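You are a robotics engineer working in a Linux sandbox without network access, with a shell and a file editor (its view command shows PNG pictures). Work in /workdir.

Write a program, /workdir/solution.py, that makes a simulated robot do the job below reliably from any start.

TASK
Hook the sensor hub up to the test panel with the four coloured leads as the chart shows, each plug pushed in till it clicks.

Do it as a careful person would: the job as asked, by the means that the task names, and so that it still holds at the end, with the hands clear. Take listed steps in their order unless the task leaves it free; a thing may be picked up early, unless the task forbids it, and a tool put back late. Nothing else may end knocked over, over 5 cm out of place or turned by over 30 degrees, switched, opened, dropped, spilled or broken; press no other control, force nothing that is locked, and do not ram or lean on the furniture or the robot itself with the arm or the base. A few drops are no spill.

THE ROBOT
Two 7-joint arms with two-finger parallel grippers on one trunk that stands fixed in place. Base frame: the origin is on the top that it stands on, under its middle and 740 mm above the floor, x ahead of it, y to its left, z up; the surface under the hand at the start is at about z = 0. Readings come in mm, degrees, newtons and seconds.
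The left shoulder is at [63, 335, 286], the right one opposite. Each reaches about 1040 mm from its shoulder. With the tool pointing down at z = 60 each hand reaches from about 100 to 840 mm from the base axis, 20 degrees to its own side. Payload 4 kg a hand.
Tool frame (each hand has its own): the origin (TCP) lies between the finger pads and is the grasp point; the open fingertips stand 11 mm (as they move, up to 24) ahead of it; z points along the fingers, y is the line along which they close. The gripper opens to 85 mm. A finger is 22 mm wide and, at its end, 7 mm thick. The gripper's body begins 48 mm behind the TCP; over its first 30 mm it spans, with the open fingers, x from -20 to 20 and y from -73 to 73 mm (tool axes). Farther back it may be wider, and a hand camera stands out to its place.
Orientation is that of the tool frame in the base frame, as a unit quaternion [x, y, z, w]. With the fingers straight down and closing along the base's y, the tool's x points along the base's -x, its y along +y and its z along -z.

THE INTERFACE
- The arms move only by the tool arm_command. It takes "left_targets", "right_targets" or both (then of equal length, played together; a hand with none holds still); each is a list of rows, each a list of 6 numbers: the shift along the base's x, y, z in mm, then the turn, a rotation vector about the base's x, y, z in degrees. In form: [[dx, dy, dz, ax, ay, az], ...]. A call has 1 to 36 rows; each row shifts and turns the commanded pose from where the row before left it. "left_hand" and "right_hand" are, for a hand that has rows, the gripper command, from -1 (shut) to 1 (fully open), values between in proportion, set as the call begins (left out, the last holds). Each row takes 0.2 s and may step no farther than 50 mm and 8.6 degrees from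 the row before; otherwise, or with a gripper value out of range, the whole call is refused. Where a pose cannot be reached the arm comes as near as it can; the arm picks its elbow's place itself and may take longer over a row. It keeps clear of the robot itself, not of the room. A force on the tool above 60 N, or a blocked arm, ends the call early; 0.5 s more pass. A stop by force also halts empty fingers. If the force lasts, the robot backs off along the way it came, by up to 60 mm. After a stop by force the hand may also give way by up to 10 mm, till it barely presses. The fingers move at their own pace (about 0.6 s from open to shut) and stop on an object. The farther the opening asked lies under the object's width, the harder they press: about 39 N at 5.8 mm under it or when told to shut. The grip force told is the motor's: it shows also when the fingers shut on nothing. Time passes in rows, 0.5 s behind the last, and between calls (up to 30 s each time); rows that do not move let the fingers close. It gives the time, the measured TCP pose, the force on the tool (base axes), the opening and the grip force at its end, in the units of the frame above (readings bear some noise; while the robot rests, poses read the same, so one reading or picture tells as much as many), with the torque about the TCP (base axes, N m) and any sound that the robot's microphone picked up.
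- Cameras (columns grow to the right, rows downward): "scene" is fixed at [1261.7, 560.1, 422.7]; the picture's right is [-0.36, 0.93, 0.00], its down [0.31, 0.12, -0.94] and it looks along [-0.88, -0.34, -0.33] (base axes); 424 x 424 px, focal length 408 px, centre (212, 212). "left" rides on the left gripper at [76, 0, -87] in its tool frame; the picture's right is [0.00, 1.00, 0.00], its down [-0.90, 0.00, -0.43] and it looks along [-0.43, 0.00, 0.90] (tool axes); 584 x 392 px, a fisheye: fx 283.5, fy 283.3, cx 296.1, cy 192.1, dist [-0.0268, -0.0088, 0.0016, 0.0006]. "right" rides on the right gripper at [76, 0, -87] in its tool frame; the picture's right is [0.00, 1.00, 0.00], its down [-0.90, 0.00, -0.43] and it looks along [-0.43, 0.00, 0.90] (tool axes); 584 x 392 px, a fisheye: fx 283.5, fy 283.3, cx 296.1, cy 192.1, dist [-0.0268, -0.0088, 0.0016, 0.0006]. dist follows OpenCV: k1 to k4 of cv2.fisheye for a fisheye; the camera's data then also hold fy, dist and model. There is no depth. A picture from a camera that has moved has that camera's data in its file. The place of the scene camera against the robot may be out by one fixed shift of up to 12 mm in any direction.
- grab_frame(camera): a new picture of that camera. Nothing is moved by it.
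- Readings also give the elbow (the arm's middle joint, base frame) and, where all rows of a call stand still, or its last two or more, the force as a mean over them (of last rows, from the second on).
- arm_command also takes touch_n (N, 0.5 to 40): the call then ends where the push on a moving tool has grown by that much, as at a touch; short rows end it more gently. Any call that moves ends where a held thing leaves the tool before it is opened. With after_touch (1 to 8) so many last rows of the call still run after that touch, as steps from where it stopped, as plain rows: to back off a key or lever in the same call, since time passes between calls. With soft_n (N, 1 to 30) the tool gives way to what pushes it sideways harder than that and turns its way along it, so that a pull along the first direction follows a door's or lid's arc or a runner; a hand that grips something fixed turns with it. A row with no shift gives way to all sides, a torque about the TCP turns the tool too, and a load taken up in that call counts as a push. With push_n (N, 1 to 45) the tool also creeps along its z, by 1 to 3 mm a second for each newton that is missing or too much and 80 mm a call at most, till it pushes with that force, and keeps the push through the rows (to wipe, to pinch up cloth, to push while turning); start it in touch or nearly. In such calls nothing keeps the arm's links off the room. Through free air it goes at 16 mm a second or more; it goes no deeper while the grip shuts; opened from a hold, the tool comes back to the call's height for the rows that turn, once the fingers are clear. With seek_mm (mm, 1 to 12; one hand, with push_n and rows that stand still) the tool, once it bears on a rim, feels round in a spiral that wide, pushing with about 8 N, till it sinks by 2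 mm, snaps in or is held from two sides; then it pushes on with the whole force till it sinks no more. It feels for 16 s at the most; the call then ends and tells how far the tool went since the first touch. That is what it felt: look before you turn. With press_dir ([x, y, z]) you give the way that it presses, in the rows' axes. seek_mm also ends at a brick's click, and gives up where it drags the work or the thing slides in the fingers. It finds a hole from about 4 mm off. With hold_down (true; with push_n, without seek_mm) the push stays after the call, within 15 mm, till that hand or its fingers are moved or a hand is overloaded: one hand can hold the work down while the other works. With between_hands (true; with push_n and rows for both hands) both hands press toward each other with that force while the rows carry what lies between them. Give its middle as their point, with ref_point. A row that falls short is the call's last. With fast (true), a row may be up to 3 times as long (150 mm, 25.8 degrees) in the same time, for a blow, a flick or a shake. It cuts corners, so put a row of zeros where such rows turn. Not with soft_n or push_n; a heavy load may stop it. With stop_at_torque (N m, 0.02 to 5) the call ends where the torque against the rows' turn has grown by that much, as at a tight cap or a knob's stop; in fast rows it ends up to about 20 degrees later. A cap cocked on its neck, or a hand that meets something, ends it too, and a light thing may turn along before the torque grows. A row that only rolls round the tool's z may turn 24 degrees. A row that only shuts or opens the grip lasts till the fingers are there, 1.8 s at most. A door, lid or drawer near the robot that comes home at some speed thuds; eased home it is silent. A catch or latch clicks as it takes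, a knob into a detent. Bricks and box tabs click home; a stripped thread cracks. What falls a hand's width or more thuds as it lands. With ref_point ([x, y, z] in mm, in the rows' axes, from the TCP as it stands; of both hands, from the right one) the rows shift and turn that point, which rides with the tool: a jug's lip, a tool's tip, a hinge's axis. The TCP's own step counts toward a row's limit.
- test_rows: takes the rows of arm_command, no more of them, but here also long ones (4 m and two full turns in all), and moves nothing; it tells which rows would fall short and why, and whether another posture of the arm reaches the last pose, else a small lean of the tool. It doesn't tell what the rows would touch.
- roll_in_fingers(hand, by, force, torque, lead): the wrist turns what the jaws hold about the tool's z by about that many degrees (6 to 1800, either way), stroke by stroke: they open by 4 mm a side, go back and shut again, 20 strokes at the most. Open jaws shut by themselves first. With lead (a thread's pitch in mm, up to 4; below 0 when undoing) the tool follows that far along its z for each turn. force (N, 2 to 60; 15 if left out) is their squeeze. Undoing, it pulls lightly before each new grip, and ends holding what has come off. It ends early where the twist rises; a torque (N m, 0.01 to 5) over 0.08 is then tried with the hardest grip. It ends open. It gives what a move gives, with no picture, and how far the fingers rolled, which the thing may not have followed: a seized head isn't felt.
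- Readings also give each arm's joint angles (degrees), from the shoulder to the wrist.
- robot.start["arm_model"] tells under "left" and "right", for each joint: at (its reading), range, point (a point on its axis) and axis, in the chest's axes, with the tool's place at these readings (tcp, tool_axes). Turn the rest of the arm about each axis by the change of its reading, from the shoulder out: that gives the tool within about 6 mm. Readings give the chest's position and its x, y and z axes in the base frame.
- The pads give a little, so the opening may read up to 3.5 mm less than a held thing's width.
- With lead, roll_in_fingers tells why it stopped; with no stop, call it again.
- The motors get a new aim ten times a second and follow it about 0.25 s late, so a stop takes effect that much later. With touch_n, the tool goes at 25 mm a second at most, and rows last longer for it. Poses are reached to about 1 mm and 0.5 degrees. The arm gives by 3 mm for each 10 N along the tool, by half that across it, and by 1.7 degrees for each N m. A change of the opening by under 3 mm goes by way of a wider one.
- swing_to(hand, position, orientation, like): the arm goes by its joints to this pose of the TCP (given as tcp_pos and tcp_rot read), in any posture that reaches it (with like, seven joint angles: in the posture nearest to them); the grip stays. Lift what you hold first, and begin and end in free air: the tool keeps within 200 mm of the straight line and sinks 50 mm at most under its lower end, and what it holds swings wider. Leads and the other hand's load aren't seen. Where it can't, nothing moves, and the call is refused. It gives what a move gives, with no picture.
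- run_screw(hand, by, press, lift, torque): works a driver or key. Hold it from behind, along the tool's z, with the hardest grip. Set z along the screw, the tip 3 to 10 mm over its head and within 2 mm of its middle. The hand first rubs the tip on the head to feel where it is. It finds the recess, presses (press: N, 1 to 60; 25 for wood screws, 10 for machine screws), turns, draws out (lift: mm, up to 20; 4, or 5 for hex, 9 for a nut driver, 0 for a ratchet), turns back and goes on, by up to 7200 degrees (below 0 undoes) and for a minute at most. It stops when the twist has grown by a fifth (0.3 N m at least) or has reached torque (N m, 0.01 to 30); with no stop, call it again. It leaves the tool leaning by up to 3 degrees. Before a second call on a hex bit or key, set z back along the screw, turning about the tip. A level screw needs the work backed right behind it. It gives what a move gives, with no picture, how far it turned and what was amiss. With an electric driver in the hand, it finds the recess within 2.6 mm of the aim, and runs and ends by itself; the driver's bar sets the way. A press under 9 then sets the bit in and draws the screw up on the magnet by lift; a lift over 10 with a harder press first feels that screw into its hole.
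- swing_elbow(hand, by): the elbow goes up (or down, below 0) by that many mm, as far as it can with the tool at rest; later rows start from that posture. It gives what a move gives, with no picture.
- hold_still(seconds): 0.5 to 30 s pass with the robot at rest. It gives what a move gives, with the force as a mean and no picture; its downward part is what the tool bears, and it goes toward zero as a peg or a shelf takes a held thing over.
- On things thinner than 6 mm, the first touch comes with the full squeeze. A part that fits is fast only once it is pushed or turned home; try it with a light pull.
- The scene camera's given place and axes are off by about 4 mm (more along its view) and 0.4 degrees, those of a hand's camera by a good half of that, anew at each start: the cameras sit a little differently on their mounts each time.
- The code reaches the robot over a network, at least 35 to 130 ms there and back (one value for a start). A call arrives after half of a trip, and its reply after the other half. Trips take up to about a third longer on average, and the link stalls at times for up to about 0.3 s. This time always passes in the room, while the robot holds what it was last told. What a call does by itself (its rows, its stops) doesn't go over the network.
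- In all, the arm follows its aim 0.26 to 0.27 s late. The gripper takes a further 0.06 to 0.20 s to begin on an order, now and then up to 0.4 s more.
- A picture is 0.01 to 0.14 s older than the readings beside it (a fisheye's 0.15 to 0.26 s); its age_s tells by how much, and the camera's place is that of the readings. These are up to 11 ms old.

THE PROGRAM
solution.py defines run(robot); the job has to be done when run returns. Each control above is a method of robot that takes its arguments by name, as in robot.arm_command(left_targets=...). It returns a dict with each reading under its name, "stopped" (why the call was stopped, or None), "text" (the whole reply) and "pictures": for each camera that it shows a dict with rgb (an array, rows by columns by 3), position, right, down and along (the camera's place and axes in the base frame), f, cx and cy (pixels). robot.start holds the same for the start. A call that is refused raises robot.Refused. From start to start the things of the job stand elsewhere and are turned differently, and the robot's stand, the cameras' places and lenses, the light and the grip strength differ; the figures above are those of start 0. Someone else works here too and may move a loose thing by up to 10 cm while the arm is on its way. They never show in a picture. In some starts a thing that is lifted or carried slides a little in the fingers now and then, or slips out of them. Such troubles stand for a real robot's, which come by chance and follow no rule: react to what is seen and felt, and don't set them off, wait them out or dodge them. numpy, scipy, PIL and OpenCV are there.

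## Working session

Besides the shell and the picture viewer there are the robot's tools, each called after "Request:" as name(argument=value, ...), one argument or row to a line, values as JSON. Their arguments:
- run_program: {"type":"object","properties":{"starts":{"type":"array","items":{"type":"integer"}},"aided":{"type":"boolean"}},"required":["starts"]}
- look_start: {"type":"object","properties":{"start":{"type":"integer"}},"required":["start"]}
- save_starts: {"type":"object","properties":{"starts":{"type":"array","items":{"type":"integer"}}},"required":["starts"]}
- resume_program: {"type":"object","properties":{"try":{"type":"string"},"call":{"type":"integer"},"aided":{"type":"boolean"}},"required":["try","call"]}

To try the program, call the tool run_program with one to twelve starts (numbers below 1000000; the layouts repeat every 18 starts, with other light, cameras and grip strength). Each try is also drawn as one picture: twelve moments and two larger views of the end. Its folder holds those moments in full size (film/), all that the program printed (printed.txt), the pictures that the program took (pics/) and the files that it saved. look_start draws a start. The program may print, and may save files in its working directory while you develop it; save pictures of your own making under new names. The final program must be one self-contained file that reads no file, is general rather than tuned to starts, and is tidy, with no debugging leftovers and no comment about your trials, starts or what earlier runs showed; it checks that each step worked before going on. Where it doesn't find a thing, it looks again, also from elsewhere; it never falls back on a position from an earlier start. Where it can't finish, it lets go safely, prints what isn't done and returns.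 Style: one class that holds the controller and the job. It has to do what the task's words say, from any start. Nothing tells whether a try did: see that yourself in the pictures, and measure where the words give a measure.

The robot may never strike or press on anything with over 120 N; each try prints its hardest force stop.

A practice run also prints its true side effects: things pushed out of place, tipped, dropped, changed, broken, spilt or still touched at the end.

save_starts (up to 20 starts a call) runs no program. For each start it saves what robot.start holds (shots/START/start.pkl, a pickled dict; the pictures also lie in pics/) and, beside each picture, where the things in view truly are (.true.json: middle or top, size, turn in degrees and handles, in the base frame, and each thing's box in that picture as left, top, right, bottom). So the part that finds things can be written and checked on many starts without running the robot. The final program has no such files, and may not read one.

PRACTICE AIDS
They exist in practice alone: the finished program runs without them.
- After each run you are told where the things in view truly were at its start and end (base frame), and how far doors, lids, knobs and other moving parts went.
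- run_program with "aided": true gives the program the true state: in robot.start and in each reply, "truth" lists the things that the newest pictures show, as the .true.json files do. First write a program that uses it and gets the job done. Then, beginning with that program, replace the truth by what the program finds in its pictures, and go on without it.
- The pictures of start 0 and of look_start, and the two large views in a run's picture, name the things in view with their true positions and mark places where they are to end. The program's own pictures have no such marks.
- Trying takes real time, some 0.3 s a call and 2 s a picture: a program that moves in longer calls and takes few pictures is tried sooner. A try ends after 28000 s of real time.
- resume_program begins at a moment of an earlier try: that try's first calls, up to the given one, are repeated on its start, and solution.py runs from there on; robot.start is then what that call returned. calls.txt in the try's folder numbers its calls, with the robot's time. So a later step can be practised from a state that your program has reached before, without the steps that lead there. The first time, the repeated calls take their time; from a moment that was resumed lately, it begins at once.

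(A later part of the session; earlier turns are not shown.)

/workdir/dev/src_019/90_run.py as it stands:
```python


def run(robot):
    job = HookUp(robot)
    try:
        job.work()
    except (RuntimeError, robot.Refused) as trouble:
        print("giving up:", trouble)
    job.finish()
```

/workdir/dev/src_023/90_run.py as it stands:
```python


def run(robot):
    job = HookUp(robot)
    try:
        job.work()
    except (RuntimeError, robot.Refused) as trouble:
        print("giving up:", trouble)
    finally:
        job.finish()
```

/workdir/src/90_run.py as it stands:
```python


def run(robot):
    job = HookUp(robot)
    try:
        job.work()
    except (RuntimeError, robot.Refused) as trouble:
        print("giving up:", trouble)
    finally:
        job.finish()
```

View /workdir/v/z.png

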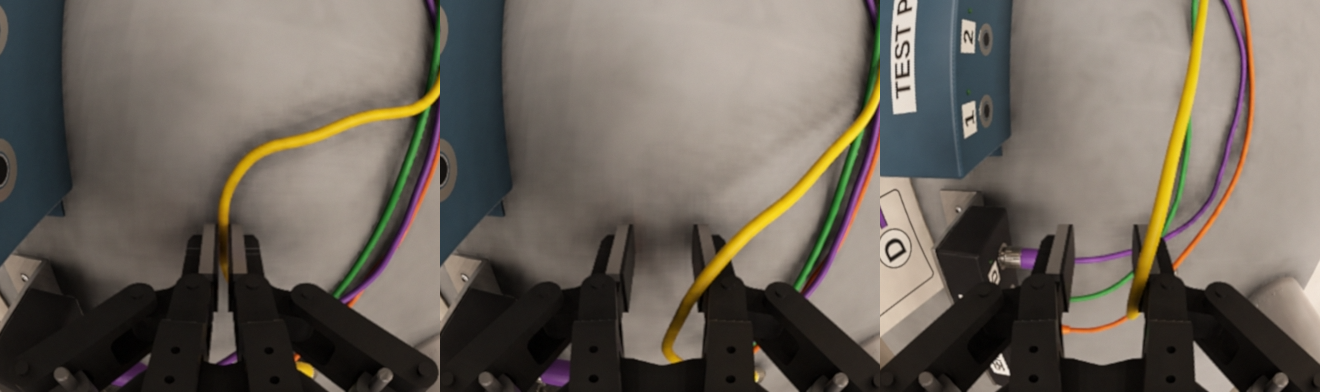

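```bash
cd /workdir; md5sum solution.py dev/solution_final_b.py; wc -l src/*; cat src/70_work*
```

```text
dc5bf280bff2843a3454326391e6c49c  solution.py
dc5bf280bff2843a3454326391e6c49c  dev/solution_final_b.py
  202 src/00_head.py
  292 src/10_motion.py
   97 src/20_camera.py
  107 src/30_boxes.py
   56 src/40_chart.py
  181 src/50_leads.py
  189 src/60_plan.py
  227 src/70_work.py
   10 src/90_run.py
 1361 total
    # ---------------------------------------------------------------- handling a lead

    def come_down(self, hand, pose, beyond):
        """Lower the hand to the pose and that much farther, unless it touches first; gives its height over the pose."""
        above, below = at_level(pose, self.pose(hand)[2]), at_level(pose, pose[2] - beyond)
        if self.move(hand, above) and not self.move(hand, above, below, stride=3.5, touch_n=TOUCH):
            self.command(hand, [[0, 0, 1.0, 0, 0, 0]])
        return self.pose(hand)[2] - pose[2]

    def pinch(self, grasp):
        """From above it, shut the fingers on a plug or a cable; true if they hold just that."""
        hand, gap = grasp["hand"], grasp["gap"]
        highest, thinnest, thickest = (14.0, 13.0, 18.0) if "match" in grasp["thing"] else (6.0, 1.5, 6.0)
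        tips = gap + self.come_down(hand, grasp["pose"], 4.0 if gap == ON_TABLE else 0.0)
        if tips < highest and thinnest < self.grip(hand, 0.0) < thickest:
            return True
        self.let_go(hand)
        return False

    def let_go(self, hand):
        """Open the fingers and take them straight up."""
        self.hold[hand] = None
        self.grip(hand, GRASP_OPENING)
        self.move(hand, at_level(self.pose(hand), max(self.pose(hand)[2], CLEAR)))

    def holding(self, hand):
        """Whether the fingers are shut on something."""
        return self.opening[hand] == 0 and self.now[hand + "_opening"] > 1.5

    def lay_down(self, hand, *poses):
        """Put down what the hand holds and let go: under the first of the poses that it gets to, or else near by."""
        pose, bench = self.pose(hand), self.bench()
        back = max(120 - self.box_frame(bench, pose[:3])[1], 0) * unit(bench["heading"])
        for goal in (*poses, np.r_[pose[:3] - back, pose[3:]]):
            if not self.holding(hand) or self.carry(hand, at_level(goal, CARRY)):
                break
        if self.holding(hand):
            pose = self.pose(hand)
            self.come_down(hand, at_level(pose, self.grasp_pose(pose[:3], pose[3:], ON_TABLE + 3)[2]), 0.0)
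        self.let_go(hand)

    def close_options(self, step, picture):
        """The ways to do a step by a close picture; none if the thing is gone. Hidden neighbours are remembered."""
        seen, socket = self.see_leads(picture), step["socket"]
        thing = self.find_again(step["thing"], seen)
        if thing is None:
            return []
        for colour, lead in seen.items():
            lead["plugs"] += [plug for plug in self.leads[colour]["plugs"]
                              if all(length(plug["point"] - other["point"]) > 35 for other in lead["plugs"])]
        if "place" in step:
            options = self.transfers(thing, step["place"], seen)
        else:
            options = self.insertions(thing, socket, seen)
        daring = step["blocked"] or socket["tries"] > 3
        return [dict(option, socket=socket) for option in options if daring or not option["blocked"]]

    def hover(self, step):
        """Go over the thing, following it if it has moved; gives the step as chosen anew from there, or None."""
        for _ in range(4):
            hand = step["hand"]
            if not self.travel(hand, at_level(step["pose"], HOVER), GRASP_OPENING):
                break
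            options, here = self.close_options(step, self.photograph(hand)), self.pose(hand)
            if not options:
                break
            step = min(options, key=lambda o: o["cost"] + (o["hand"] != hand or abs(o["pose"][3] - here[3]) > 60))
            off = at_level(step["pose"], HOVER) - here
            if step["hand"] == hand and length(off[:2]) < 25 and abs(off[3]) < 25:
                way = self.route(hand, step["goal"], step["pose"], CARRY)
                onward = -25 * UP if "place" in step else 40 * self.mouth(step["socket"])[1]
                if way and self.can_follow(hand, [step["pose"], *way, step["goal"] + np.r_[onward, 0, 0, 0]]):
                    return step
                break
        self.failures.append(step)
        return None

    def pull(self, step):
        """Take a lead by its plug or its cable and pull it to a better place."""
        if not self.pinch(step):
            return False
        self.lay_down(step["hand"], step["goal"])
        return length(self.pose(step["hand"])[:2] - step["goal"][:2]) < 30

    def see_hold(self, hand, colour):
        """Measure how the plug sits in the fingers, by its edges; tells how clearly they show, up to 1."""
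        picture, pose, expected = self.photograph(hand), self.pose(hand), np.r_[self.hold[hand], 0.0]
        own = picture["chroma"] * self.coloured(picture, HUES[colour], 0.12, 0.015)
        tint, shade = 2 * own / (ndimage.maximum_filter(own, 9) + 0.04), np.log(picture["grey"] + 0.03)
        reverse = abs(expected[2]) > 90

        def clearness(holds):
            axis = unit(180 - holds[:, 2])[:, [0, 2, 1]]
            aside = np.broadcast_to([0.0, -1.0 if reverse else 1.0, 0.0], axis.shape)
            frames = np.stack([axis, aside, np.cross(axis, aside)], 1) @ tool_axes(pose).T
            points = pose[:3] + holds[:, [0, 3, 1]] @ tool_axes(pose).T
            eyes = np.einsum("nij,nj->ni", frames, picture["position"] - points)
            parts = [(tint, contours(eyes, np.c_[PLUG_STATIONS, PLUG_RADII][2:]), 6),
                     (tint, arc(0, PLUG_RADIUS, 55), 2),
                     (shade, arc(COLLAR_END + 0.5, 7.5, 35), 1),
                     (shade, contours(eyes, [(24, NOSE_RADIUS), (18, NOSE_RADIUS)]), 1)]
            return sum(weight / 10 * contrast(picture, layer, points[:, None, None] + edges @ frames[:, None]).mean(-1)
                       for layer, edges, weight in parts)

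        def score(holds):
            # A plug that lay with its tail raised by another lead sits higher in the fingers, and nose down.
            off, raised = (holds - expected) / (3, 3, 6, 2), np.array([0.38, -0.5, -0.78 if reverse else 0.78, 0])
            off -= 0.85 * np.maximum(off @ raised, 0)[:, None] * raised
            return clearness(holds) - 0.035 * np.log1p(length(off) ** 2)

        coarse = grid_around(expected - (0, 4.5, 0, 0), (1.5, 1.5, 5, 0), (10, 9, 8, 0))
        stages = [(np.array((0.5, 0.5, 1.5, 0.4)) * scale, 2) for scale in (1, 0.55, 0.3)]
        fits = np.array([climb(score, guess, *stages) for guess in coarse[np.argsort(-score(coarse))[:5]]])
        best = score(fits).argmax()
        self.hold[hand] = fits[best, :3]
        return clearness(fits)[best]

    def ease_off(self, hand):
        """Give way till the tool bears next to no force, so that the arm won't spring when it is freed."""
        for _ in range(6):
            force = np.array(self.now[hand + "_contact_force"])
            if length(force) < 3.5:
                return
            self.command(hand, [[*(0.3 * force), 0, 0, 0]])

    def push_in(self, hand, socket, heading, nose_up):
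        """Feel the held plug's nose into the socket and push; true if it clicked home, else it is drawn back."""
        _, way = self.mouth(socket)
        far, near, home = [self.before(socket, self.hold[hand], heading, distance, nose_up)
                           for distance in (18.0, 4.0, -SEATED)]
        if self.clearance(hand, home, 2 * PLUG_RADIUS) < 0 or not self.can_follow(hand, [far, home]):
            return False
        if not self.move(hand, far, touch_n=TUG):
            return False
        if self.move(hand, near, stride=4.0, touch_n=TUG):
            self.sounds.discard("snap")
            self.command(hand, [[0.0] * 6] * 3, push_n=8.0, seek_mm=6.0, press_dir=way.tolist())
            self.ease_off(hand)
            for force in PUSHES:
                if "snap" not in self.sounds and self.holding(hand):
                    self.command(hand, [[*(2 * way), 0, 0, 0]] * (force // 3 + 3), touch_n=force)
                    self.ease_off(hand)
            if "snap" in self.sounds and (self.pose(hand) - home)[:3] @ way > -SEATED / 2:
                return True
        self.move(hand, far)
        return False

    def plug_in(self, step):
        """Pick up a plug, carry it to its socket and push it in till it clicks."""
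        hand, socket = step["hand"], step["socket"]
        if not self.pinch(step):
            return False
        self.hold[hand] = self.hold_on(step["thing"], self.pose(hand))
        for nose_up in NOSE_UP:
            carried = self.holding(hand) and self.carry(hand, step["goal"])
            if not carried or self.see_hold(hand, socket["colour"]) < 0.47:
                break
            if self.push_in(hand, socket, step["goal"][3], nose_up):
                socket["filled"] = True
                self.let_go(hand)
                print(f"{socket['colour']} clicked into the {BOX_NAMES[socket['box']]}")
                return True
        shifts = np.concatenate([distance * unit(np.arange(0.0, 360.0, 45.0)) for distance in (0, 50, 100)])
        room = self.roominess(socket, step["thing"]["point"] + shifts) - length(shifts) / 400
        self.lay_down(hand, step["pose"] + np.r_[shifts[room.argmax()], 0, 0, 0], step["pose"])
        return False

    # ---------------------------------------------------------------- the job

    def inspect(self):
        """Look whether each filled socket has its plug all the way in; any that hasn't counts as empty again."""
        self.sounds.discard("pop")
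        for index, box in enumerate(self.boxes):
            doubtful = [socket for socket in self.sockets if socket["box"] == index and socket["filled"]]
            places = self.lattice(box, range(-100, 101, 25), (80, 110, 140), (200, 230, 260))
            row = self.lattice(box, (-85, 0, 85), (5, 60), (SOCKET_Z,))
            for picture in self.views(row, UP, places, 3 if doubtful else 0):
                doubtful = [socket for socket in doubtful if not self.sits_home(picture, socket)]
                if not doubtful:
                    break
            for socket in doubtful:
                socket["filled"] = False

    def sits_home(self, picture, socket):
        """Whether the picture shows a plug of the socket's colour with its collar against the ring."""
        mouth, way = self.mouth(socket)

        def place(offsets):
            return mouth - (COLLAR_END + offsets[0]) * way + offsets[1] * np.cross(way, UP), way

        (gap, _), match = self.fit_plug(picture, socket["colour"], place, np.array([(0.0, 0), (4, 0), (8, 0)]), 0.01)
        return match > 0.7 and gap < 4

    def work(self):
        """Plug in one end after the other, pulling a lead to a better place where its plug is hard to get at."""
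        self.learn_job()
        fruitless = 0
        for _ in range(MOST_STEPS):
            self.look_at_leads(fruitless % 4)
            step, fruitless = self.next_step(), fruitless + 1
            if step:
                step["socket"]["tries"] += 1
                step = self.hover(step)
            if step and not (self.pull if "place" in step else self.plug_in)(step):
                self.failures.append(step)
            elif step and step["socket"]["filled"]:
                self.failures, fruitless = [], 0
            if "pop" in self.sounds or all(socket["filled"] for socket in self.sockets):
                self.inspect()
            if all(socket["filled"] for socket in self.sockets):
                return

    def finish(self):
        """Let go, take the hands clear and tell how the job stands."""
        for hand in HANDS:
            if self.opening[hand] == 0:
                self.lay_down(hand)
        for hand in sorted(HANDS, key=self.parked):
            self.park(hand)
        missing = [f"{socket['colour']} into the {BOX_NAMES[socket['box']]}"
                   for socket in self.sockets if not socket["filled"]]
        if not self.sockets:
            print("not done: no lead is plugged in")
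        elif missing:
            print("not done:", ", ".join(missing))
        else:
            print("done: all four leads are plugged in at both ends")
```

```bash
cd /workdir; cat src/00_head* src/10_motion* src/20_camera*; cat dev/tail_p.py; cat dev/build.sh
```

```text
"""Hook the sensor hub up to the test panel with the four coloured leads, as the chart shows.

Units are mm, degrees and newtons, in the base frame. A hand's pose is the array
[x, y, z, heading, pitch, roll]: with pitch and roll at zero the fingers point straight down and
the tool's -x, along which a held plug points, has that heading. Headings are not wrapped, so they
also tell how far the wrist is wound.
"""
import contextlib
import itertools

import cv2
import numpy as np
from scipy import ndimage, optimize, sparse
from scipy.sparse import csgraph
from scipy.spatial import cKDTree
from scipy.spatial.transform import Rotation

HANDS = ("left", "right")
UP = np.array([0.0, 0.0, 1.0])
HUES = {"yellow": (39, 72), "orange": (8, 38), "green": (85, 165), "purple": (250, 320)}
PANEL_HUE = (180, 232)
BOX_NAMES = ("hub", "panel")

# The boxes: each has a row of four sockets in its face, with a label over each.
BOX_LENGTH, BOX_DEPTH, BOX_HEIGHT = 192.0, 64.0, 88.0
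SOCKET_Z, SOCKET_OFFSETS = 52.0, 45.0 * np.array([-1.5, -0.5, 0.5, 1.5])
RING_RADIUS, HOLE_RADIUS, RING_HEIGHT = 10.5, 6.0, 1.0
LABEL_RISE, LABEL_SIZE = 24.5, (18.0, 16.0)
CHART_HEIGHT, CHART_LEAN, CHART_MIDDLE = 265.0, 30.0, 190.0

# A plug, along its axis from where the coloured body meets the collar.
PLUG_RADIUS, NOSE_RADIUS, CABLE_RADIUS = 8.0, 4.2, 2.5
PLUG_STATIONS = np.array([-42.0, -33.6, -33.5, -26.0, -19.7, 0.0])
PLUG_RADII = np.array([2.5, 2.5, 3.45, 4.85, 8.0, 8.0])
COLLAR_END, NOSE_END, LEAD_LENGTH = 15.5, 26.0, 560.0
SEATED = NOSE_END - COLLAR_END

# The arm and its hand.
WRIST_BACK, UPPER_ARM, FOREARM = 310.0, 421.0, 314.0
FINGER_TIP, FINGER_WIDTH, FINGER_THICKNESS = 23.5, 22.0, 7.0
FINGER_OUTLINE = np.array([(9.3, 8.4, 0), (9.3, 8.4, -24.5), (9.3, 2.9, -24.5), (9.3, 2.9, 10.3), (9.3, 0, 10.3),
                           (-9.7, 0, 10.3), (-9.7, 0, -24.5)])
CAMERA_PLACE = np.array([76.0, 0.0, -87.0])
CAMERA_AXES = np.array([[0.0, 1.0, 0.0], [-0.903, 0.0, -0.43], [-0.43, 0.0, 0.903]])
FULL_OPENING, GRASP_OPENING = 85.0, 28.0
HIGH, CLEAR, CARRY, HOVER = 335.0, 130.0, 92.0, 80.0     # heights of the TCP
ON_TABLE, OVER_CABLES = 1.0, 6.0                         # heights of the fingertips at a grasp

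TOUCH, TUG = 3.0, 5.0                                    # forces that end a descent, and the carrying of a lead
PUSHES = (14, 18, 22, 28)                                # forces to push a plug in with, one after the other
NOSE_UP = (5.0, 9.0, 2.0)                                # tilts to offer a plug at, as it dips under the push

DEAR = 8.0              # what plugging in may cost before the plug is pulled to a better place instead
POOR = 10.0             # what a step may cost before it is put off till other leads are out of its way
MOST_STEPS = 80         # pulls and attempts to plug in, before giving up
TRACE_STEP = 15.0       # distance between the points along a traced cable


def unit(heading):
    """Level unit vector(s) with that heading."""
    angle = np.radians(heading)
    return np.stack([np.cos(angle), np.sin(angle), np.zeros_like(angle)], -1)


def heading_of(vector):
    """Direction of the vector(s) seen from above."""
    return np.degrees(np.arctan2(vector[..., 1], vector[..., 0]))


def nearest_turn(angle, to=0.0):
    """The angle, plus the whole turns that bring it nearest to another."""
    return to + (angle - to + 180.0) % 360.0 - 180.0


def length(vector):
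    """Length of the vector(s)."""
    return np.linalg.norm(vector, axis=-1)


def tool_axes(pose):
    """Matrix whose columns are the tool's axes at the pose(s)."""
    angles = np.asarray(pose, float)[..., 3:] * [1, -1, 1]
    turn = Rotation.from_euler("ZYX", angles.reshape(-1, 3), degrees=True).as_matrix()
    return (turn * [-1, 1, -1]).reshape(angles.shape[:-1] + (3, 3))


def at_level(pose, z):
    """The pose, drawn back or advanced along the fingers to that height."""
    way = tool_axes(pose)[:, 2]
    return np.r_[pose[:3] + way * (z - pose[2]) / way[2], pose[3:]]


def project(picture, points):
    """Pixels at which a picture shows the points."""
    local = (np.asarray(points, float) - picture["position"]) @ picture["axes"].T
    off = np.hypot(local[..., 0], local[..., 1]) + 1e-9
    if picture.get("model") == "fisheye":
        angle = np.arctan2(off, local[..., 2])
        scale = angle * np.polyval([*picture["dist"][::-1], 1.0], angle ** 2) / off
    else:
        scale = 1.0 / np.maximum(local[..., 2], 1e-3)
    focal = [picture["f"], picture.get("fy", picture["f"])]
    return local[..., :2] * scale[..., None] * focal + [picture["cx"], picture["cy"]]


def rays(picture, pixels):
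    """Unit directions in which a hand camera sees the pixels."""
    flat = (np.asarray(pixels, float) - [picture["cx"], picture["cy"]]) / [picture["f"], picture["fy"]]
    bent = length(flat)[..., None] + 1e-9
    angle = bent
    for _ in range(6):
        angle = bent / np.polyval([*picture["dist"][::-1], 1.0], np.minimum(angle, 1.4) ** 2)
    return np.concatenate([np.sin(angle) * flat / bent, np.cos(angle)], -1) @ picture["axes"]


def at_height(picture, pixels, z):
    """Points at height z that lie behind the pixels."""
    way = rays(picture, pixels)
    return picture["position"] + way * (z - picture["position"][2]) / np.minimum(way[..., 2:], -1e-3)


def sample(picture, layer, points, outside=0.0):
    """Values that a layer of the picture has at the points."""
    pixels = project(picture, points)
    values = ndimage.map_coordinates(layer, [pixels[..., 1].ravel(), pixels[..., 0].ravel()], order=1, cval=outside)
    return values.reshape(pixels.shape[:-1])


def sheet(middle, right, down, width, height, step):
    """Grid of points on a rectangle, rows by columns by 3."""
    across = np.arange(-(width // (2 * step)), width // (2 * step) + 1) * step
    along = np.arange(-(height // (2 * step)), height // (2 * step) + 1) * step
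    return middle + across[None, :, None] * right + along[:, None, None] * down


def edges_between(corners):
    """Edges (runs of points) from corner to corner."""
    return np.array([np.linspace(a, b, 12)[1:-1] for a, b in zip(corners, corners[1:])])


def both_sides(edges):
    """The edges and their mirror images in y, all in the same sense."""
    return np.concatenate([edges * [1, -1, 1], edges[..., ::-1, :]], -3)


def contours(eyes, profile):
    """The edges that a round thing with that profile (x, radius) shows to each of the eyes above it."""
    along, radius = np.moveaxis(edges_between(profile), -1, 0)
    slope = np.gradient(radius, axis=-1) / np.gradient(along, axis=-1)
    cosine = np.clip((radius - slope * (along - eyes[:, None, None, 0])) / eyes[:, None, None, 2], -0.95, 0.95)
    return both_sides(np.stack(np.broadcast_arrays(along, radius * np.sqrt(1 - cosine ** 2), radius * cosine), -1))


def arc(along, radius, spread):
    """An edge that goes round the x axis, by so many degrees to each side of z."""
    angles = np.radians(np.linspace(-spread, spread, 10))
    return np.c_[np.full(10, along), radius * np.sin(angles), radius * np.cos(angles)][None]


def contrast(picture, layer, edges):
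    """How clearly a layer of the picture steps down across each edge, from -1 to 1."""
    pixels = project(picture, edges)
    ways = np.gradient(pixels, axis=-2)
    across = ways[..., ::-1] * [1, -1] / length(ways)[..., None]
    sides = [ndimage.map_coordinates(layer, np.moveaxis(pixels + side * across, -1, 0)[::-1], order=1)
             for side in (0.9, -0.9)]
    return np.tanh((sides[0] - sides[1]) / 0.7).mean(-1)


def grid_around(middle, steps, counts):
    """All points that lie up to so many steps from the middle, along each axis."""
    spans = [range(-count, count + 1) for count in np.broadcast_to(counts, len(middle))]
    return middle + np.array(list(itertools.product(*spans))) * steps


def climb(score, start, *stages):
    """The best point by a score, sought on one grid (steps, counts) after the other."""
    for stage in stages:
        points = grid_around(start, *stage)
        start = points[score(points).argmax()]
    return start


def gap_to_block(points, low, high):
    """Distance from an axis-aligned block, below zero inside it."""
    out = np.maximum(np.subtract(low, points), np.subtract(points, high))
    return length(np.maximum(out, 0)) + np.minimum(out.max(-1), 0)


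def gap_to_rod(points, start, end, radius):
    """Distance from a rod with round ends."""
    axis = np.subtract(end, start)
    share = np.clip((points - start) @ axis / (axis @ axis), 0, 1)
    return length(points - start - share[..., None] * axis) - radius


def gap_to_post(points, foot, radius, height):
    """Distance from an upright cylinder."""
    side, top = length(points[..., :2] - foot[:2]) - radius, points[..., 2] - height
    return np.hypot(np.maximum(side, 0), np.maximum(top, 0)) + np.minimum(np.maximum(side, top), 0)


class HookUp:
    """The controller and the job."""

    def __init__(self, robot):
        self.robot = robot
        self.now = robot.start
        chest = np.array(self.now["chest position"], float)
        self.shoulder, self.shoulder_sense, self.wrist_sense = {}, {}, {}
        for hand in HANDS:
            model = self.now["arm_model"][hand]
            self.shoulder[hand] = chest + [*model["point"][0][:2], 0.0]
            self.shoulder_sense[hand] = np.sign(model["axis"][0][2])
            self.wrist_sense[hand] = -np.sign(np.dot(model["axis"][6], model["tool_axes"][2]))
        self.opening = dict.fromkeys(HANDS, FULL_OPENING)
        self.camera_shifts = {hand: [] for hand in HANDS}
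        self.boxes = []        # middle of the socket row, and the heading in which a plug goes in
        self.sockets = []      # box, place in its row, the colour it takes, and whether that is in
        self.leads = {}        # per colour: its loose plugs and the points of its cable
        self.failures = []     # the steps that came to nothing since the last plug went in
        self.sounds = set()    # "snap" of a plug going in, "pop" of one coming out
        self.hold = dict.fromkeys(HANDS)    # a held plug's x, z and tilt in the tool frame

    # ---------------------------------------------------------------- the arms

    def pose(self, hand):
        """The measured pose, its heading wound as far as the last joint is."""
        axes = Rotation.from_quat(self.now[hand + "_tcp_rot"]).as_matrix()
        angles = Rotation.from_matrix(axes * [-1, 1, -1]).as_euler("ZYX", degrees=True) * [1, -1, 1]
        pose = np.r_[self.now[hand + "_tcp_pos"], angles]
        wound = 180.0 + self.wrist_sense[hand] * self.now[hand + "_joint angles"][6]
        pose[3] = nearest_turn(pose[3], heading_of(self.wrist(hand, pose)) + wound)
        return pose

    def wrist(self, hand, poses):
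        """Where the wrist is at the pose(s), from the shoulder."""
        return poses[..., :3] - WRIST_BACK * tool_axes(poses)[..., 2] - self.shoulder[hand]

    def reach_margin(self, hand, poses, elbow_share=0.6):
        """How far the pose(s) lie within what the arm's length and its wrist allow with the elbow up."""
        wrist, axes = self.wrist(hand, poses), tool_axes(poses)
        span, bearing = length(wrist), heading_of(wrist)
        bend = np.arccos(np.clip((FOREARM ** 2 + span ** 2 - UPPER_ARM ** 2) / (2 * FOREARM * span), -1, 1))
        slope = (np.arcsin(wrist[..., 2] / span) - bend)[..., None]
        forearm = np.cos(slope) * unit(bearing) + np.sin(slope) * UP
        under = np.sin(slope) * unit(bearing) - np.cos(slope) * UP
        hinge = np.cross(forearm, axes[..., 2])
        wound = nearest_turn(np.degrees(np.arctan2(-(hinge * axes[..., 0]).sum(-1), (hinge * axes[..., 1]).sum(-1))),
                             poses[..., 3] - bearing)
        elbow_help = np.degrees(np.arctan(elbow_share * np.tan(np.minimum(bend, 1.3))))
        return np.min([UPPER_ARM + FOREARM - 15 - span, length(wrist[..., :2]) - 265, 2 * (140 - abs(bearing)),
                       2 * (170 + elbow_help - abs(wound - 180)), 300 * ((under * axes[..., 2]).sum(-1) - 0.12),
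                       300 * ((forearm * axes[..., 2]).sum(-1) + 0.36)], 0)

    def windings(self, hand, pose):
        """The pose with each winding of the wrist that the arm can take up, the nearest first."""
        middle = nearest_turn(pose[3], heading_of(self.wrist(hand, pose)) + 180)
        poses = [np.r_[pose[:3], middle + turn, pose[4:]] for turn in (0, -360, 360)]
        present = self.pose(hand)[3]
        return sorted((p for p in poses if self.reach_margin(hand, p) > 0), key=lambda p: abs(p[3] - present))

    @staticmethod
    def hand_balls(opening):
        """Balls [x, y, z, radius] in the tool frame that cover the hand."""
        pad, knuckle = opening / 2, 52.0 + 0.25 * min(opening, 50.0)
        tip = FINGER_TIP - max(opening - 30.0, 0.0) ** 2 / 240
        half = [(pad + 3.5, tip - 3.5, 3.5), (pad + 5, tip - 15, 5), (pad + 7, tip - 30, 6)]
        balls = [(x, side * y, z, r) for y, z, r in half for x in (-7.5, 7.5) for side in (-1, 1)]
        link = np.linspace((pad + 21, tip - 49.5), (knuckle, -69), 5)
        balls += [(x, side * y, z, 8) for y, z in link for x in (-9, 9) for side in (-1, 1)]
        balls += [(0, 0, -55, 22), (0, 0, -90, 40), (0, -35, -80, 22), (0, 35, -80, 22), (-45, 0, -85, 24),
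                  (-45, 0, -110, 24), (82, 0, -98, 25), (45, -22, -160, 32), (45, 22, -160, 32)]
        balls += [(0, 0, z, 46) for z in range(-130, -311, -45)]
        return np.array(balls, float)

    @staticmethod
    def in_tool(hold):
        """A held plug's point and axis in the tool frame."""
        tilt = np.radians(hold[2])
        return np.array([hold[0], 0.0, hold[1]]), np.array([-np.cos(tilt), 0.0, np.sin(tilt)])

    def box_frame(self, box, points):
        """Points as (to the right, out of the face, height), seen from before the box."""
        offset = points - box["middle"] * [1, 1, 0]
        return offset @ np.array([unit(box["heading"] - 90), -unit(box["heading"]), UP]).T

    def gap_to_fixtures(self, points):
        """Distance from the boxes and from the robot's trunk and arm bases."""
        origin = np.zeros(3)
        gaps = [gap_to_post(points, origin, 51, 88), gap_to_block(points, (-112, -32, 86), (82, 32, 125)),
                gap_to_rod(points, np.array([0.0, 0, 110]), (-190, 0, 810), 18)]
        for foot in self.shoulder.values():
            gaps += [gap_to_post(points, foot, 52, 200), gap_to_rod(points, foot - 30 * UP, foot + 10 * UP, 90)]
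        for box in self.boxes:
            gaps.append(gap_to_block(self.box_frame(box, points), (-BOX_LENGTH / 2, -BOX_DEPTH, -50),
                                     (BOX_LENGTH / 2, RING_HEIGHT, BOX_HEIGHT)))
        return np.min(gaps, 0)

    def gap_to_chart(self, points):
        """Distance from the room behind the boxes, anywhere in which the chart may stand."""
        if not self.boxes:
            return points[..., 2] - CHART_HEIGHT
        right, out, height = np.moveaxis(self.box_frame(self.bench(), points), -1, 0)
< truncated lines 305-333 >
...nts[1:], (60, 60, 100))]
        return (np.min(gaps, 0) - balls[:, 3]).min(-1)

    def mouth(self, socket):
        """The middle of a socket's ring, and the way in."""
        box = self.boxes[socket["box"]]
        way = unit(box["heading"])
        return box["middle"] + SOCKET_OFFSETS[socket["place"]] * unit(box["heading"] - 90) - RING_HEIGHT * way, way

    @staticmethod
    def between(waypoints, stride=40.0, turn=8.0):
        """Poses along the waypoints, a row apart, with short rows at each leg's ends."""
        poses = [waypoints[0]]
        for start, end in zip(waypoints, waypoints[1:]):
            rows = max(length(end[:3] - start[:3]) / stride, abs(end[3:] - start[3:]).sum() / turn)
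            if rows > 1e-3:
                shares = np.ones(int(np.ceil(rows)))
                if rows > 1:
                    shares = np.r_[0.4, shares, 0.4]
                poses += list(start + np.outer(np.cumsum(shares) / shares.sum(), end - start))
        return np.array(poses)

    @staticmethod
    def rows_along(poses):
        """The rows of an arm command that lead from pose to pose."""
        turns = Rotation.from_matrix(tool_axes(poses))
        return np.c_[np.diff(poses[:, :3], axis=0), (turns[1:] * turns[:-1].inv()).as_rotvec(degrees=True)].tolist()

    def command(self, hand, rows, opening=None, **options):
        """Send rows to an arm, and keep the readings and sounds that come back."""
        if opening is not None:
            self.opening[hand] = opening
            options[hand + "_hand"] = 2 * opening / FULL_OPENING - 1
        self.now = self.robot.arm_command(**{hand + "_targets": rows}, **options)
        self.sounds |= {sound for sound in ("snap", "pop") if sound in str(self.now.get("heard"))}
        return self.now

    def grip(self, hand, opening):
        """Set the fingers, and tell the opening that they come to."""
        return self.command(hand, [[0.0] * 6] * 3, opening)[hand + "_opening"]

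    def move(self, hand, *waypoints, stride=40.0, opening=None, **options):
        """Go straight from waypoint to waypoint; false if the arm was stopped."""
        poses = self.between([self.pose(hand), *waypoints], stride)
        rows = self.rows_along(poses) if len(poses) > 1 else []
        for first in range(0, len(rows), 36):
            if self.command(hand, rows[first:first + 36], opening, **options)["stopped"]:
                return False
        return True

    def arrived(self, hand, pose, tolerance=8.0):
        """Whether the hand is at the pose."""
        off = self.pose(hand) - pose
        return length(off[:3]) < tolerance and abs(off[3:]).max() < tolerance / 2

    def can_follow(self, hand, waypoints):
        """Ask the robot whether the arm gets along the waypoints from where it is."""
        poses = [self.pose(hand)]
        for end in waypoints:
            count = int(abs(end[3] - poses[-1][3]) // 90) + 1
            poses += list(np.linspace(poses[-1], end, count + 1)[1:])
        try:
            reply = self.robot.test_rows(**{hand + "_targets": self.rows_along(np.array(poses))})
        except self.robot.Refused:
            return False
        return hand + " hand would fall short" not in reply

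    def route(self, hand, goal, start=None, lowest=CLEAR, opening=None):
        """Waypoints of a clear way to the goal, or None: up, across (round the shoulder if need be) and down."""
        ends = np.array([self.pose(hand) if start is None else start, goal])
        highest = HIGH + 50 if lowest >= CLEAR else lowest + 80
        if length(ends[1, :2] - ends[0, :2]) < 25 and abs(ends[1, 3] - ends[0, 3]) < 25:
            lowest = min(lowest, ends[:, 2].max())
        first, last = lifted = np.array([at_level(end, max(end[2], lowest)) for end in ends])
        wanted = min(15.0, self.clearance(hand, np.r_[ends, lifted], opening).min() - 2)
        slack = min(0.0, self.reach_margin(hand, ends[0]) - 2)

        def shortfall(vias):
            poses = self.between([ends[0], first, *vias, last, goal], 20.0)
            gaps, reach = self.clearance(hand, poses, opening), self.reach_margin(hand, poses)
            passable = gaps.min() > min(4.0, self.clearance(hand, ends, opening).min() - 2) and reach.min() > slack
            return not passable, np.maximum(wanted - gaps, 0).sum() + np.maximum(slack - reach, 0).sum()

        def arcs():
            yield np.zeros((0, 6))
            foot, shares = self.shoulder[hand] * [1, 1, 0], np.linspace(0, 1, 5)
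            bearings, radii = heading_of(lifted[:, :3] - foot), length(lifted[:, :2] - foot[:2])
            heights = np.linspace(lowest, highest, 5)
            for height, bulge, kept in itertools.product(heights, (0, 80, -80, 160), (np.s_[1:-1], np.s_[:])):
                vias = np.linspace(first, last, 5)
                radius = np.interp(shares, (0, 1), radii) + bulge * np.sin(np.pi * shares)
                vias[:, :2] = (foot + radius[:, None] * unit(np.interp(shares, (0, 1), bearings)))[:, :2]
                vias[:, 2] = np.maximum(vias[:, 2], height)
                yield vias[kept]

        def nudges():
            random = np.random.default_rng(0)
            for _ in range(300):
                vias = best[1].copy() if len(best[1]) else np.linspace(first, last, 5)[1:-1]
                vias[random.integers(len(vias)), :4] += random.normal(size=4) * (50, 50, 40, 20)
                vias[:, 2] = np.clip(vias[:, 2], lowest, highest)
                yield vias

        best = ((True, np.inf), None)
        for vias in itertools.chain(arcs(), nudges()):
            best = min(best, (shortfall(vias), vias), key=lambda entry: entry[0])
            if best[0] == (False, 0):
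                break
        return None if best[0][0] else [first, *best[1], last, goal]

    def follow_route(self, hand, goal, opening=None, lowest=CLEAR, **options):
        """Go to the goal by a clear way; true if the hand got there."""
        waypoints = self.route(hand, goal, lowest=lowest, opening=opening)
        if waypoints is None or not self.can_follow(hand, waypoints):
            return False
        return self.move(hand, *waypoints, opening=opening, **options) and self.arrived(hand, goal)

    def travel(self, hand, goal, opening=None):
        """Take the empty hand to the goal with the other one parked, untwisting the arm first if need be."""
        self.park(HANDS[hand == "left"])
        if self.follow_route(hand, goal, opening):
            return True
        return self.twisted(hand) and self.park(hand) and self.follow_route(hand, goal, opening)

    def carry(self, hand, goal):
        """Take what the hand holds to the goal, unless the lead comes taut on the way."""
        return self.follow_route(hand, goal, lowest=CARRY, touch_n=TUG)

    def parking_place(self, hand):
        """Where a hand waits, high up on its own side."""
        return self.shoulder[hand] * [1, 1, 0] + 400 * unit(70.0 * np.sign(self.shoulder[hand][1])) + (HIGH + 25) * UP

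    def parked(self, hand):
        """Whether the hand is at its parking place."""
        return length(self.now[hand + "_tcp_pos"] - self.parking_place(hand)) < 30

    def plain_posture(self, hand):
        """About the joint angles of a parked arm whose elbow stands over the line from shoulder to wrist."""
        bearing = heading_of(self.wrist(hand, self.pose(hand)))
        first, last = float(self.shoulder_sense[hand] * bearing), self.now[hand + "_joint angles"][6]
        return [first, 12.0, 0.0, 90.0, 0.0, 80.0, last]

    def twisted(self, hand):
        """Whether the first joint is so far from its plain angle that it may come to its end."""
        return abs(self.now[hand + "_joint angles"][0] - self.plain_posture(hand)[0]) > 60

    def park(self, hand):
        """Take a hand up and out to its own side, and untwist the arm there."""
        if self.parked(hand):
            return True
        present, goal = self.pose(hand), np.r_[self.parking_place(hand), 0, 0, 0]
        wound = present[3] - heading_of(self.wrist(hand, present))
        goal[3] = heading_of(self.wrist(hand, goal)) + np.clip(wound, 30, 330)
        if not self.follow_route(hand, goal):
            return False
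        if self.twisted(hand):
            with contextlib.suppress(self.robot.Refused):
                self.now = self.robot.swing_to(hand=hand, position=list(self.now[hand + "_tcp_pos"]),
                                               orientation=list(self.now[hand + "_tcp_rot"]),
                                               like=self.plain_posture(hand))
        return True

    # ---------------------------------------------------------------- pictures

    @staticmethod
    def develop(picture):
        """A picture with square axes, the colour cast taken out, and the layers used to find things."""
        picture = dict(picture, position=np.array(picture["position"], float),
                       cx=picture["cx"] - 0.5, cy=picture["cy"] - 0.5)
        left, _, right = np.linalg.svd(np.array([picture["right"], picture["down"], picture["along"]], float))
        picture["axes"] = left @ right
        rgb = picture["rgb"].astype(np.float32) / 255
        top, low = rgb.max(-1), rgb.min(-1)
        plain = (top > 0.25) & (top < 0.97) & (top - low < 0.38 * top)
        grey = np.median(rgb[plain] / rgb[plain].mean(-1, keepdims=True), 0) if plain.any() else 1.0
        rgb = (rgb / grey).astype(np.float32)
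        picture["grey"] = rgb.mean(-1)
        picture["chroma"] = rgb.max(-1) - rgb.min(-1)
        smooth = cv2.GaussianBlur(rgb, (0, 0), 0.6)
        picture["hue"], picture["saturation"], _ = cv2.split(cv2.cvtColor(smooth, cv2.COLOR_RGB2HSV))
        return picture

    @staticmethod
    def coloured(picture, hues, saturation=0.3, chroma=0.1):
        """Mask of the pixels that are clearly of those hues."""
        return ((picture["hue"] > hues[0]) & (picture["hue"] < hues[1]) & (picture["saturation"] > saturation)
                & (picture["chroma"] > chroma))

    def camera_shift(self, hand, picture):
        """How far the camera sits off its given place, from where the picture shows the open fingers' edges."""
        shade, pose = np.log(picture["grey"] + 0.03), self.pose(hand)
        edges = both_sides(edges_between(FINGER_OUTLINE + [0, self.now[hand + "_opening"] / 2, 0]))
        edges = pose[:3] + edges @ tool_axes(pose).T

        def clearness(shifts):
            return contrast(picture, shade, edges - (shifts @ picture["axes"])[:, None, None]).mean(-1)

        return climb(clearness, np.zeros(3), ((0.8, 0.8, 1.4), 8), (0.3, 3), (0.08, 3))

    def from_hand(self, hand, picture):
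        """A hand camera's picture, with the camera's true place."""
        picture, shifts = self.develop(picture), self.camera_shifts[hand]
        if self.now[hand + "_opening"] > FULL_OPENING - 1 and len(shifts) < 3:
            shifts.append(self.camera_shift(hand, picture))
        if shifts:
            picture["position"] += np.median(shifts, 0) @ picture["axes"]
        return picture

    def photograph(self, hand):
        """A picture from the hand's camera, once the arm is at rest."""
        self.now = self.robot.hold_still(seconds=0.5)
        return self.from_hand(hand, self.robot.grab_frame(camera=hand)["pictures"][hand])

    def viewpoints(self, points, facing, places, hands=HANDS):
        """Hands and poses that put a camera at one of the places with the points in view, the best first."""
        sight = points[None] - places[:, None]
        distance = length(sight)
        lines = points[None, :, None] - sight[:, :, None] * np.linspace(0.08, 0.9, 22)[:, None]
        unhidden = self.gap_to_fixtures(lines).min(-1) > 0
        sharpness = np.maximum(-sight @ facing / distance, 0) ** 0.5 / distance * unhidden
        options = []
        for hand in hands:
            present = self.pose(hand)
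            for heading, pitch in itertools.product(np.arange(0.0, 360.0, 15.0), (0.0, 20.0, 35.0)):
                poses = np.c_[places, np.tile([heading, pitch, 0], (len(places), 1))]
                axes = tool_axes(poses[0])
                poses[:, :3] -= axes @ CAMERA_PLACE
                poses[:, 3] = nearest_turn(heading, heading_of(self.wrist(hand, poses)) + 180)
                local = sight @ axes @ CAMERA_AXES.T
                off_axis = np.arctan2(length(local[..., :2]), local[..., 2])
                row = off_axis * local[..., 1] / (length(local[..., :2]) + 1e-9)
                seen = (off_axis < 0.95) & (row > -0.62) & (row < 0.08) & (sharpness > 0)
                effort = (length(poses[:, :3] - present[:3]) / 4000 + abs(poses[:, 3] - present[3]) / 1200
                          + pitch / 300 + 0.25 * self.parked(hand))
                worth = np.log(np.where(seen, sharpness, 1e-8)).mean(1) - effort
                usable = self.reach_margin(hand, poses, elbow_share=0.0) > 20
                options += [(w, hand, pose) for w, pose in zip(worth[usable], poses[usable])]
        for _, hand, pose in sorted(options, key=lambda option: -option[0])[:300]:
            if self.clearance(hand, pose, FULL_OPENING, once_parked=True) > 25:
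                yield hand, pose

    def views(self, points, facing, places, count=3, skip=0):
        """Pictures of the points, each from another of the places, for as long as more are asked for."""
        used = []
        for hand, pose in self.viewpoints(points, facing, places):
            if len(used) >= skip + count + 4 or count == 0:
                return
            if all(length(pose[:3] - earlier[:3]) > 50 for earlier in used):
                used.append(pose)
                if len(used) > skip and self.travel(hand, pose, FULL_OPENING):
                    count -= 1
                    yield self.photograph(hand)

    @staticmethod
    def lattice(box, rights, outs, heights):
        """Points before a box, by their places to the right, out of its face and over the table."""
        grid = np.array(list(itertools.product(rights, outs, heights)), float)
        return box["middle"] * [1, 1, 0] + grid @ np.array([unit(box["heading"] - 90), -unit(box["heading"]), UP])



def run(robot):
    np.set_printoptions(suppress=True)
    job = HookUp(robot); hand = "left"
    def show(tag):
        job.now = robot.hold_still(seconds=0.5)
        for cam in ("scene", "left"):
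            r = robot.grab_frame(camera=cam)
        t = r["truth"]; t = t["things"] if isinstance(t, dict) else t
        print(tag, job.pose(hand).round(0), job.now[hand + "_opening"], job.now[hand + "_contact_force"], [(x["centre"], x.get("top_z")) for x in t if "yellow" in x["name"]])
    show("down")
    job.grip(hand, GRASP_OPENING); show("open")
    job.move(hand, at_level(job.pose(hand), CLEAR)); show("up")
#!/bin/bash
# build.sh [tail file]
cd /workdir; cat src/[0-8]*.py ${1:-src/90_run.py} > solution.py; python3 -m py_compile solution.py && wc -l solution.py
```

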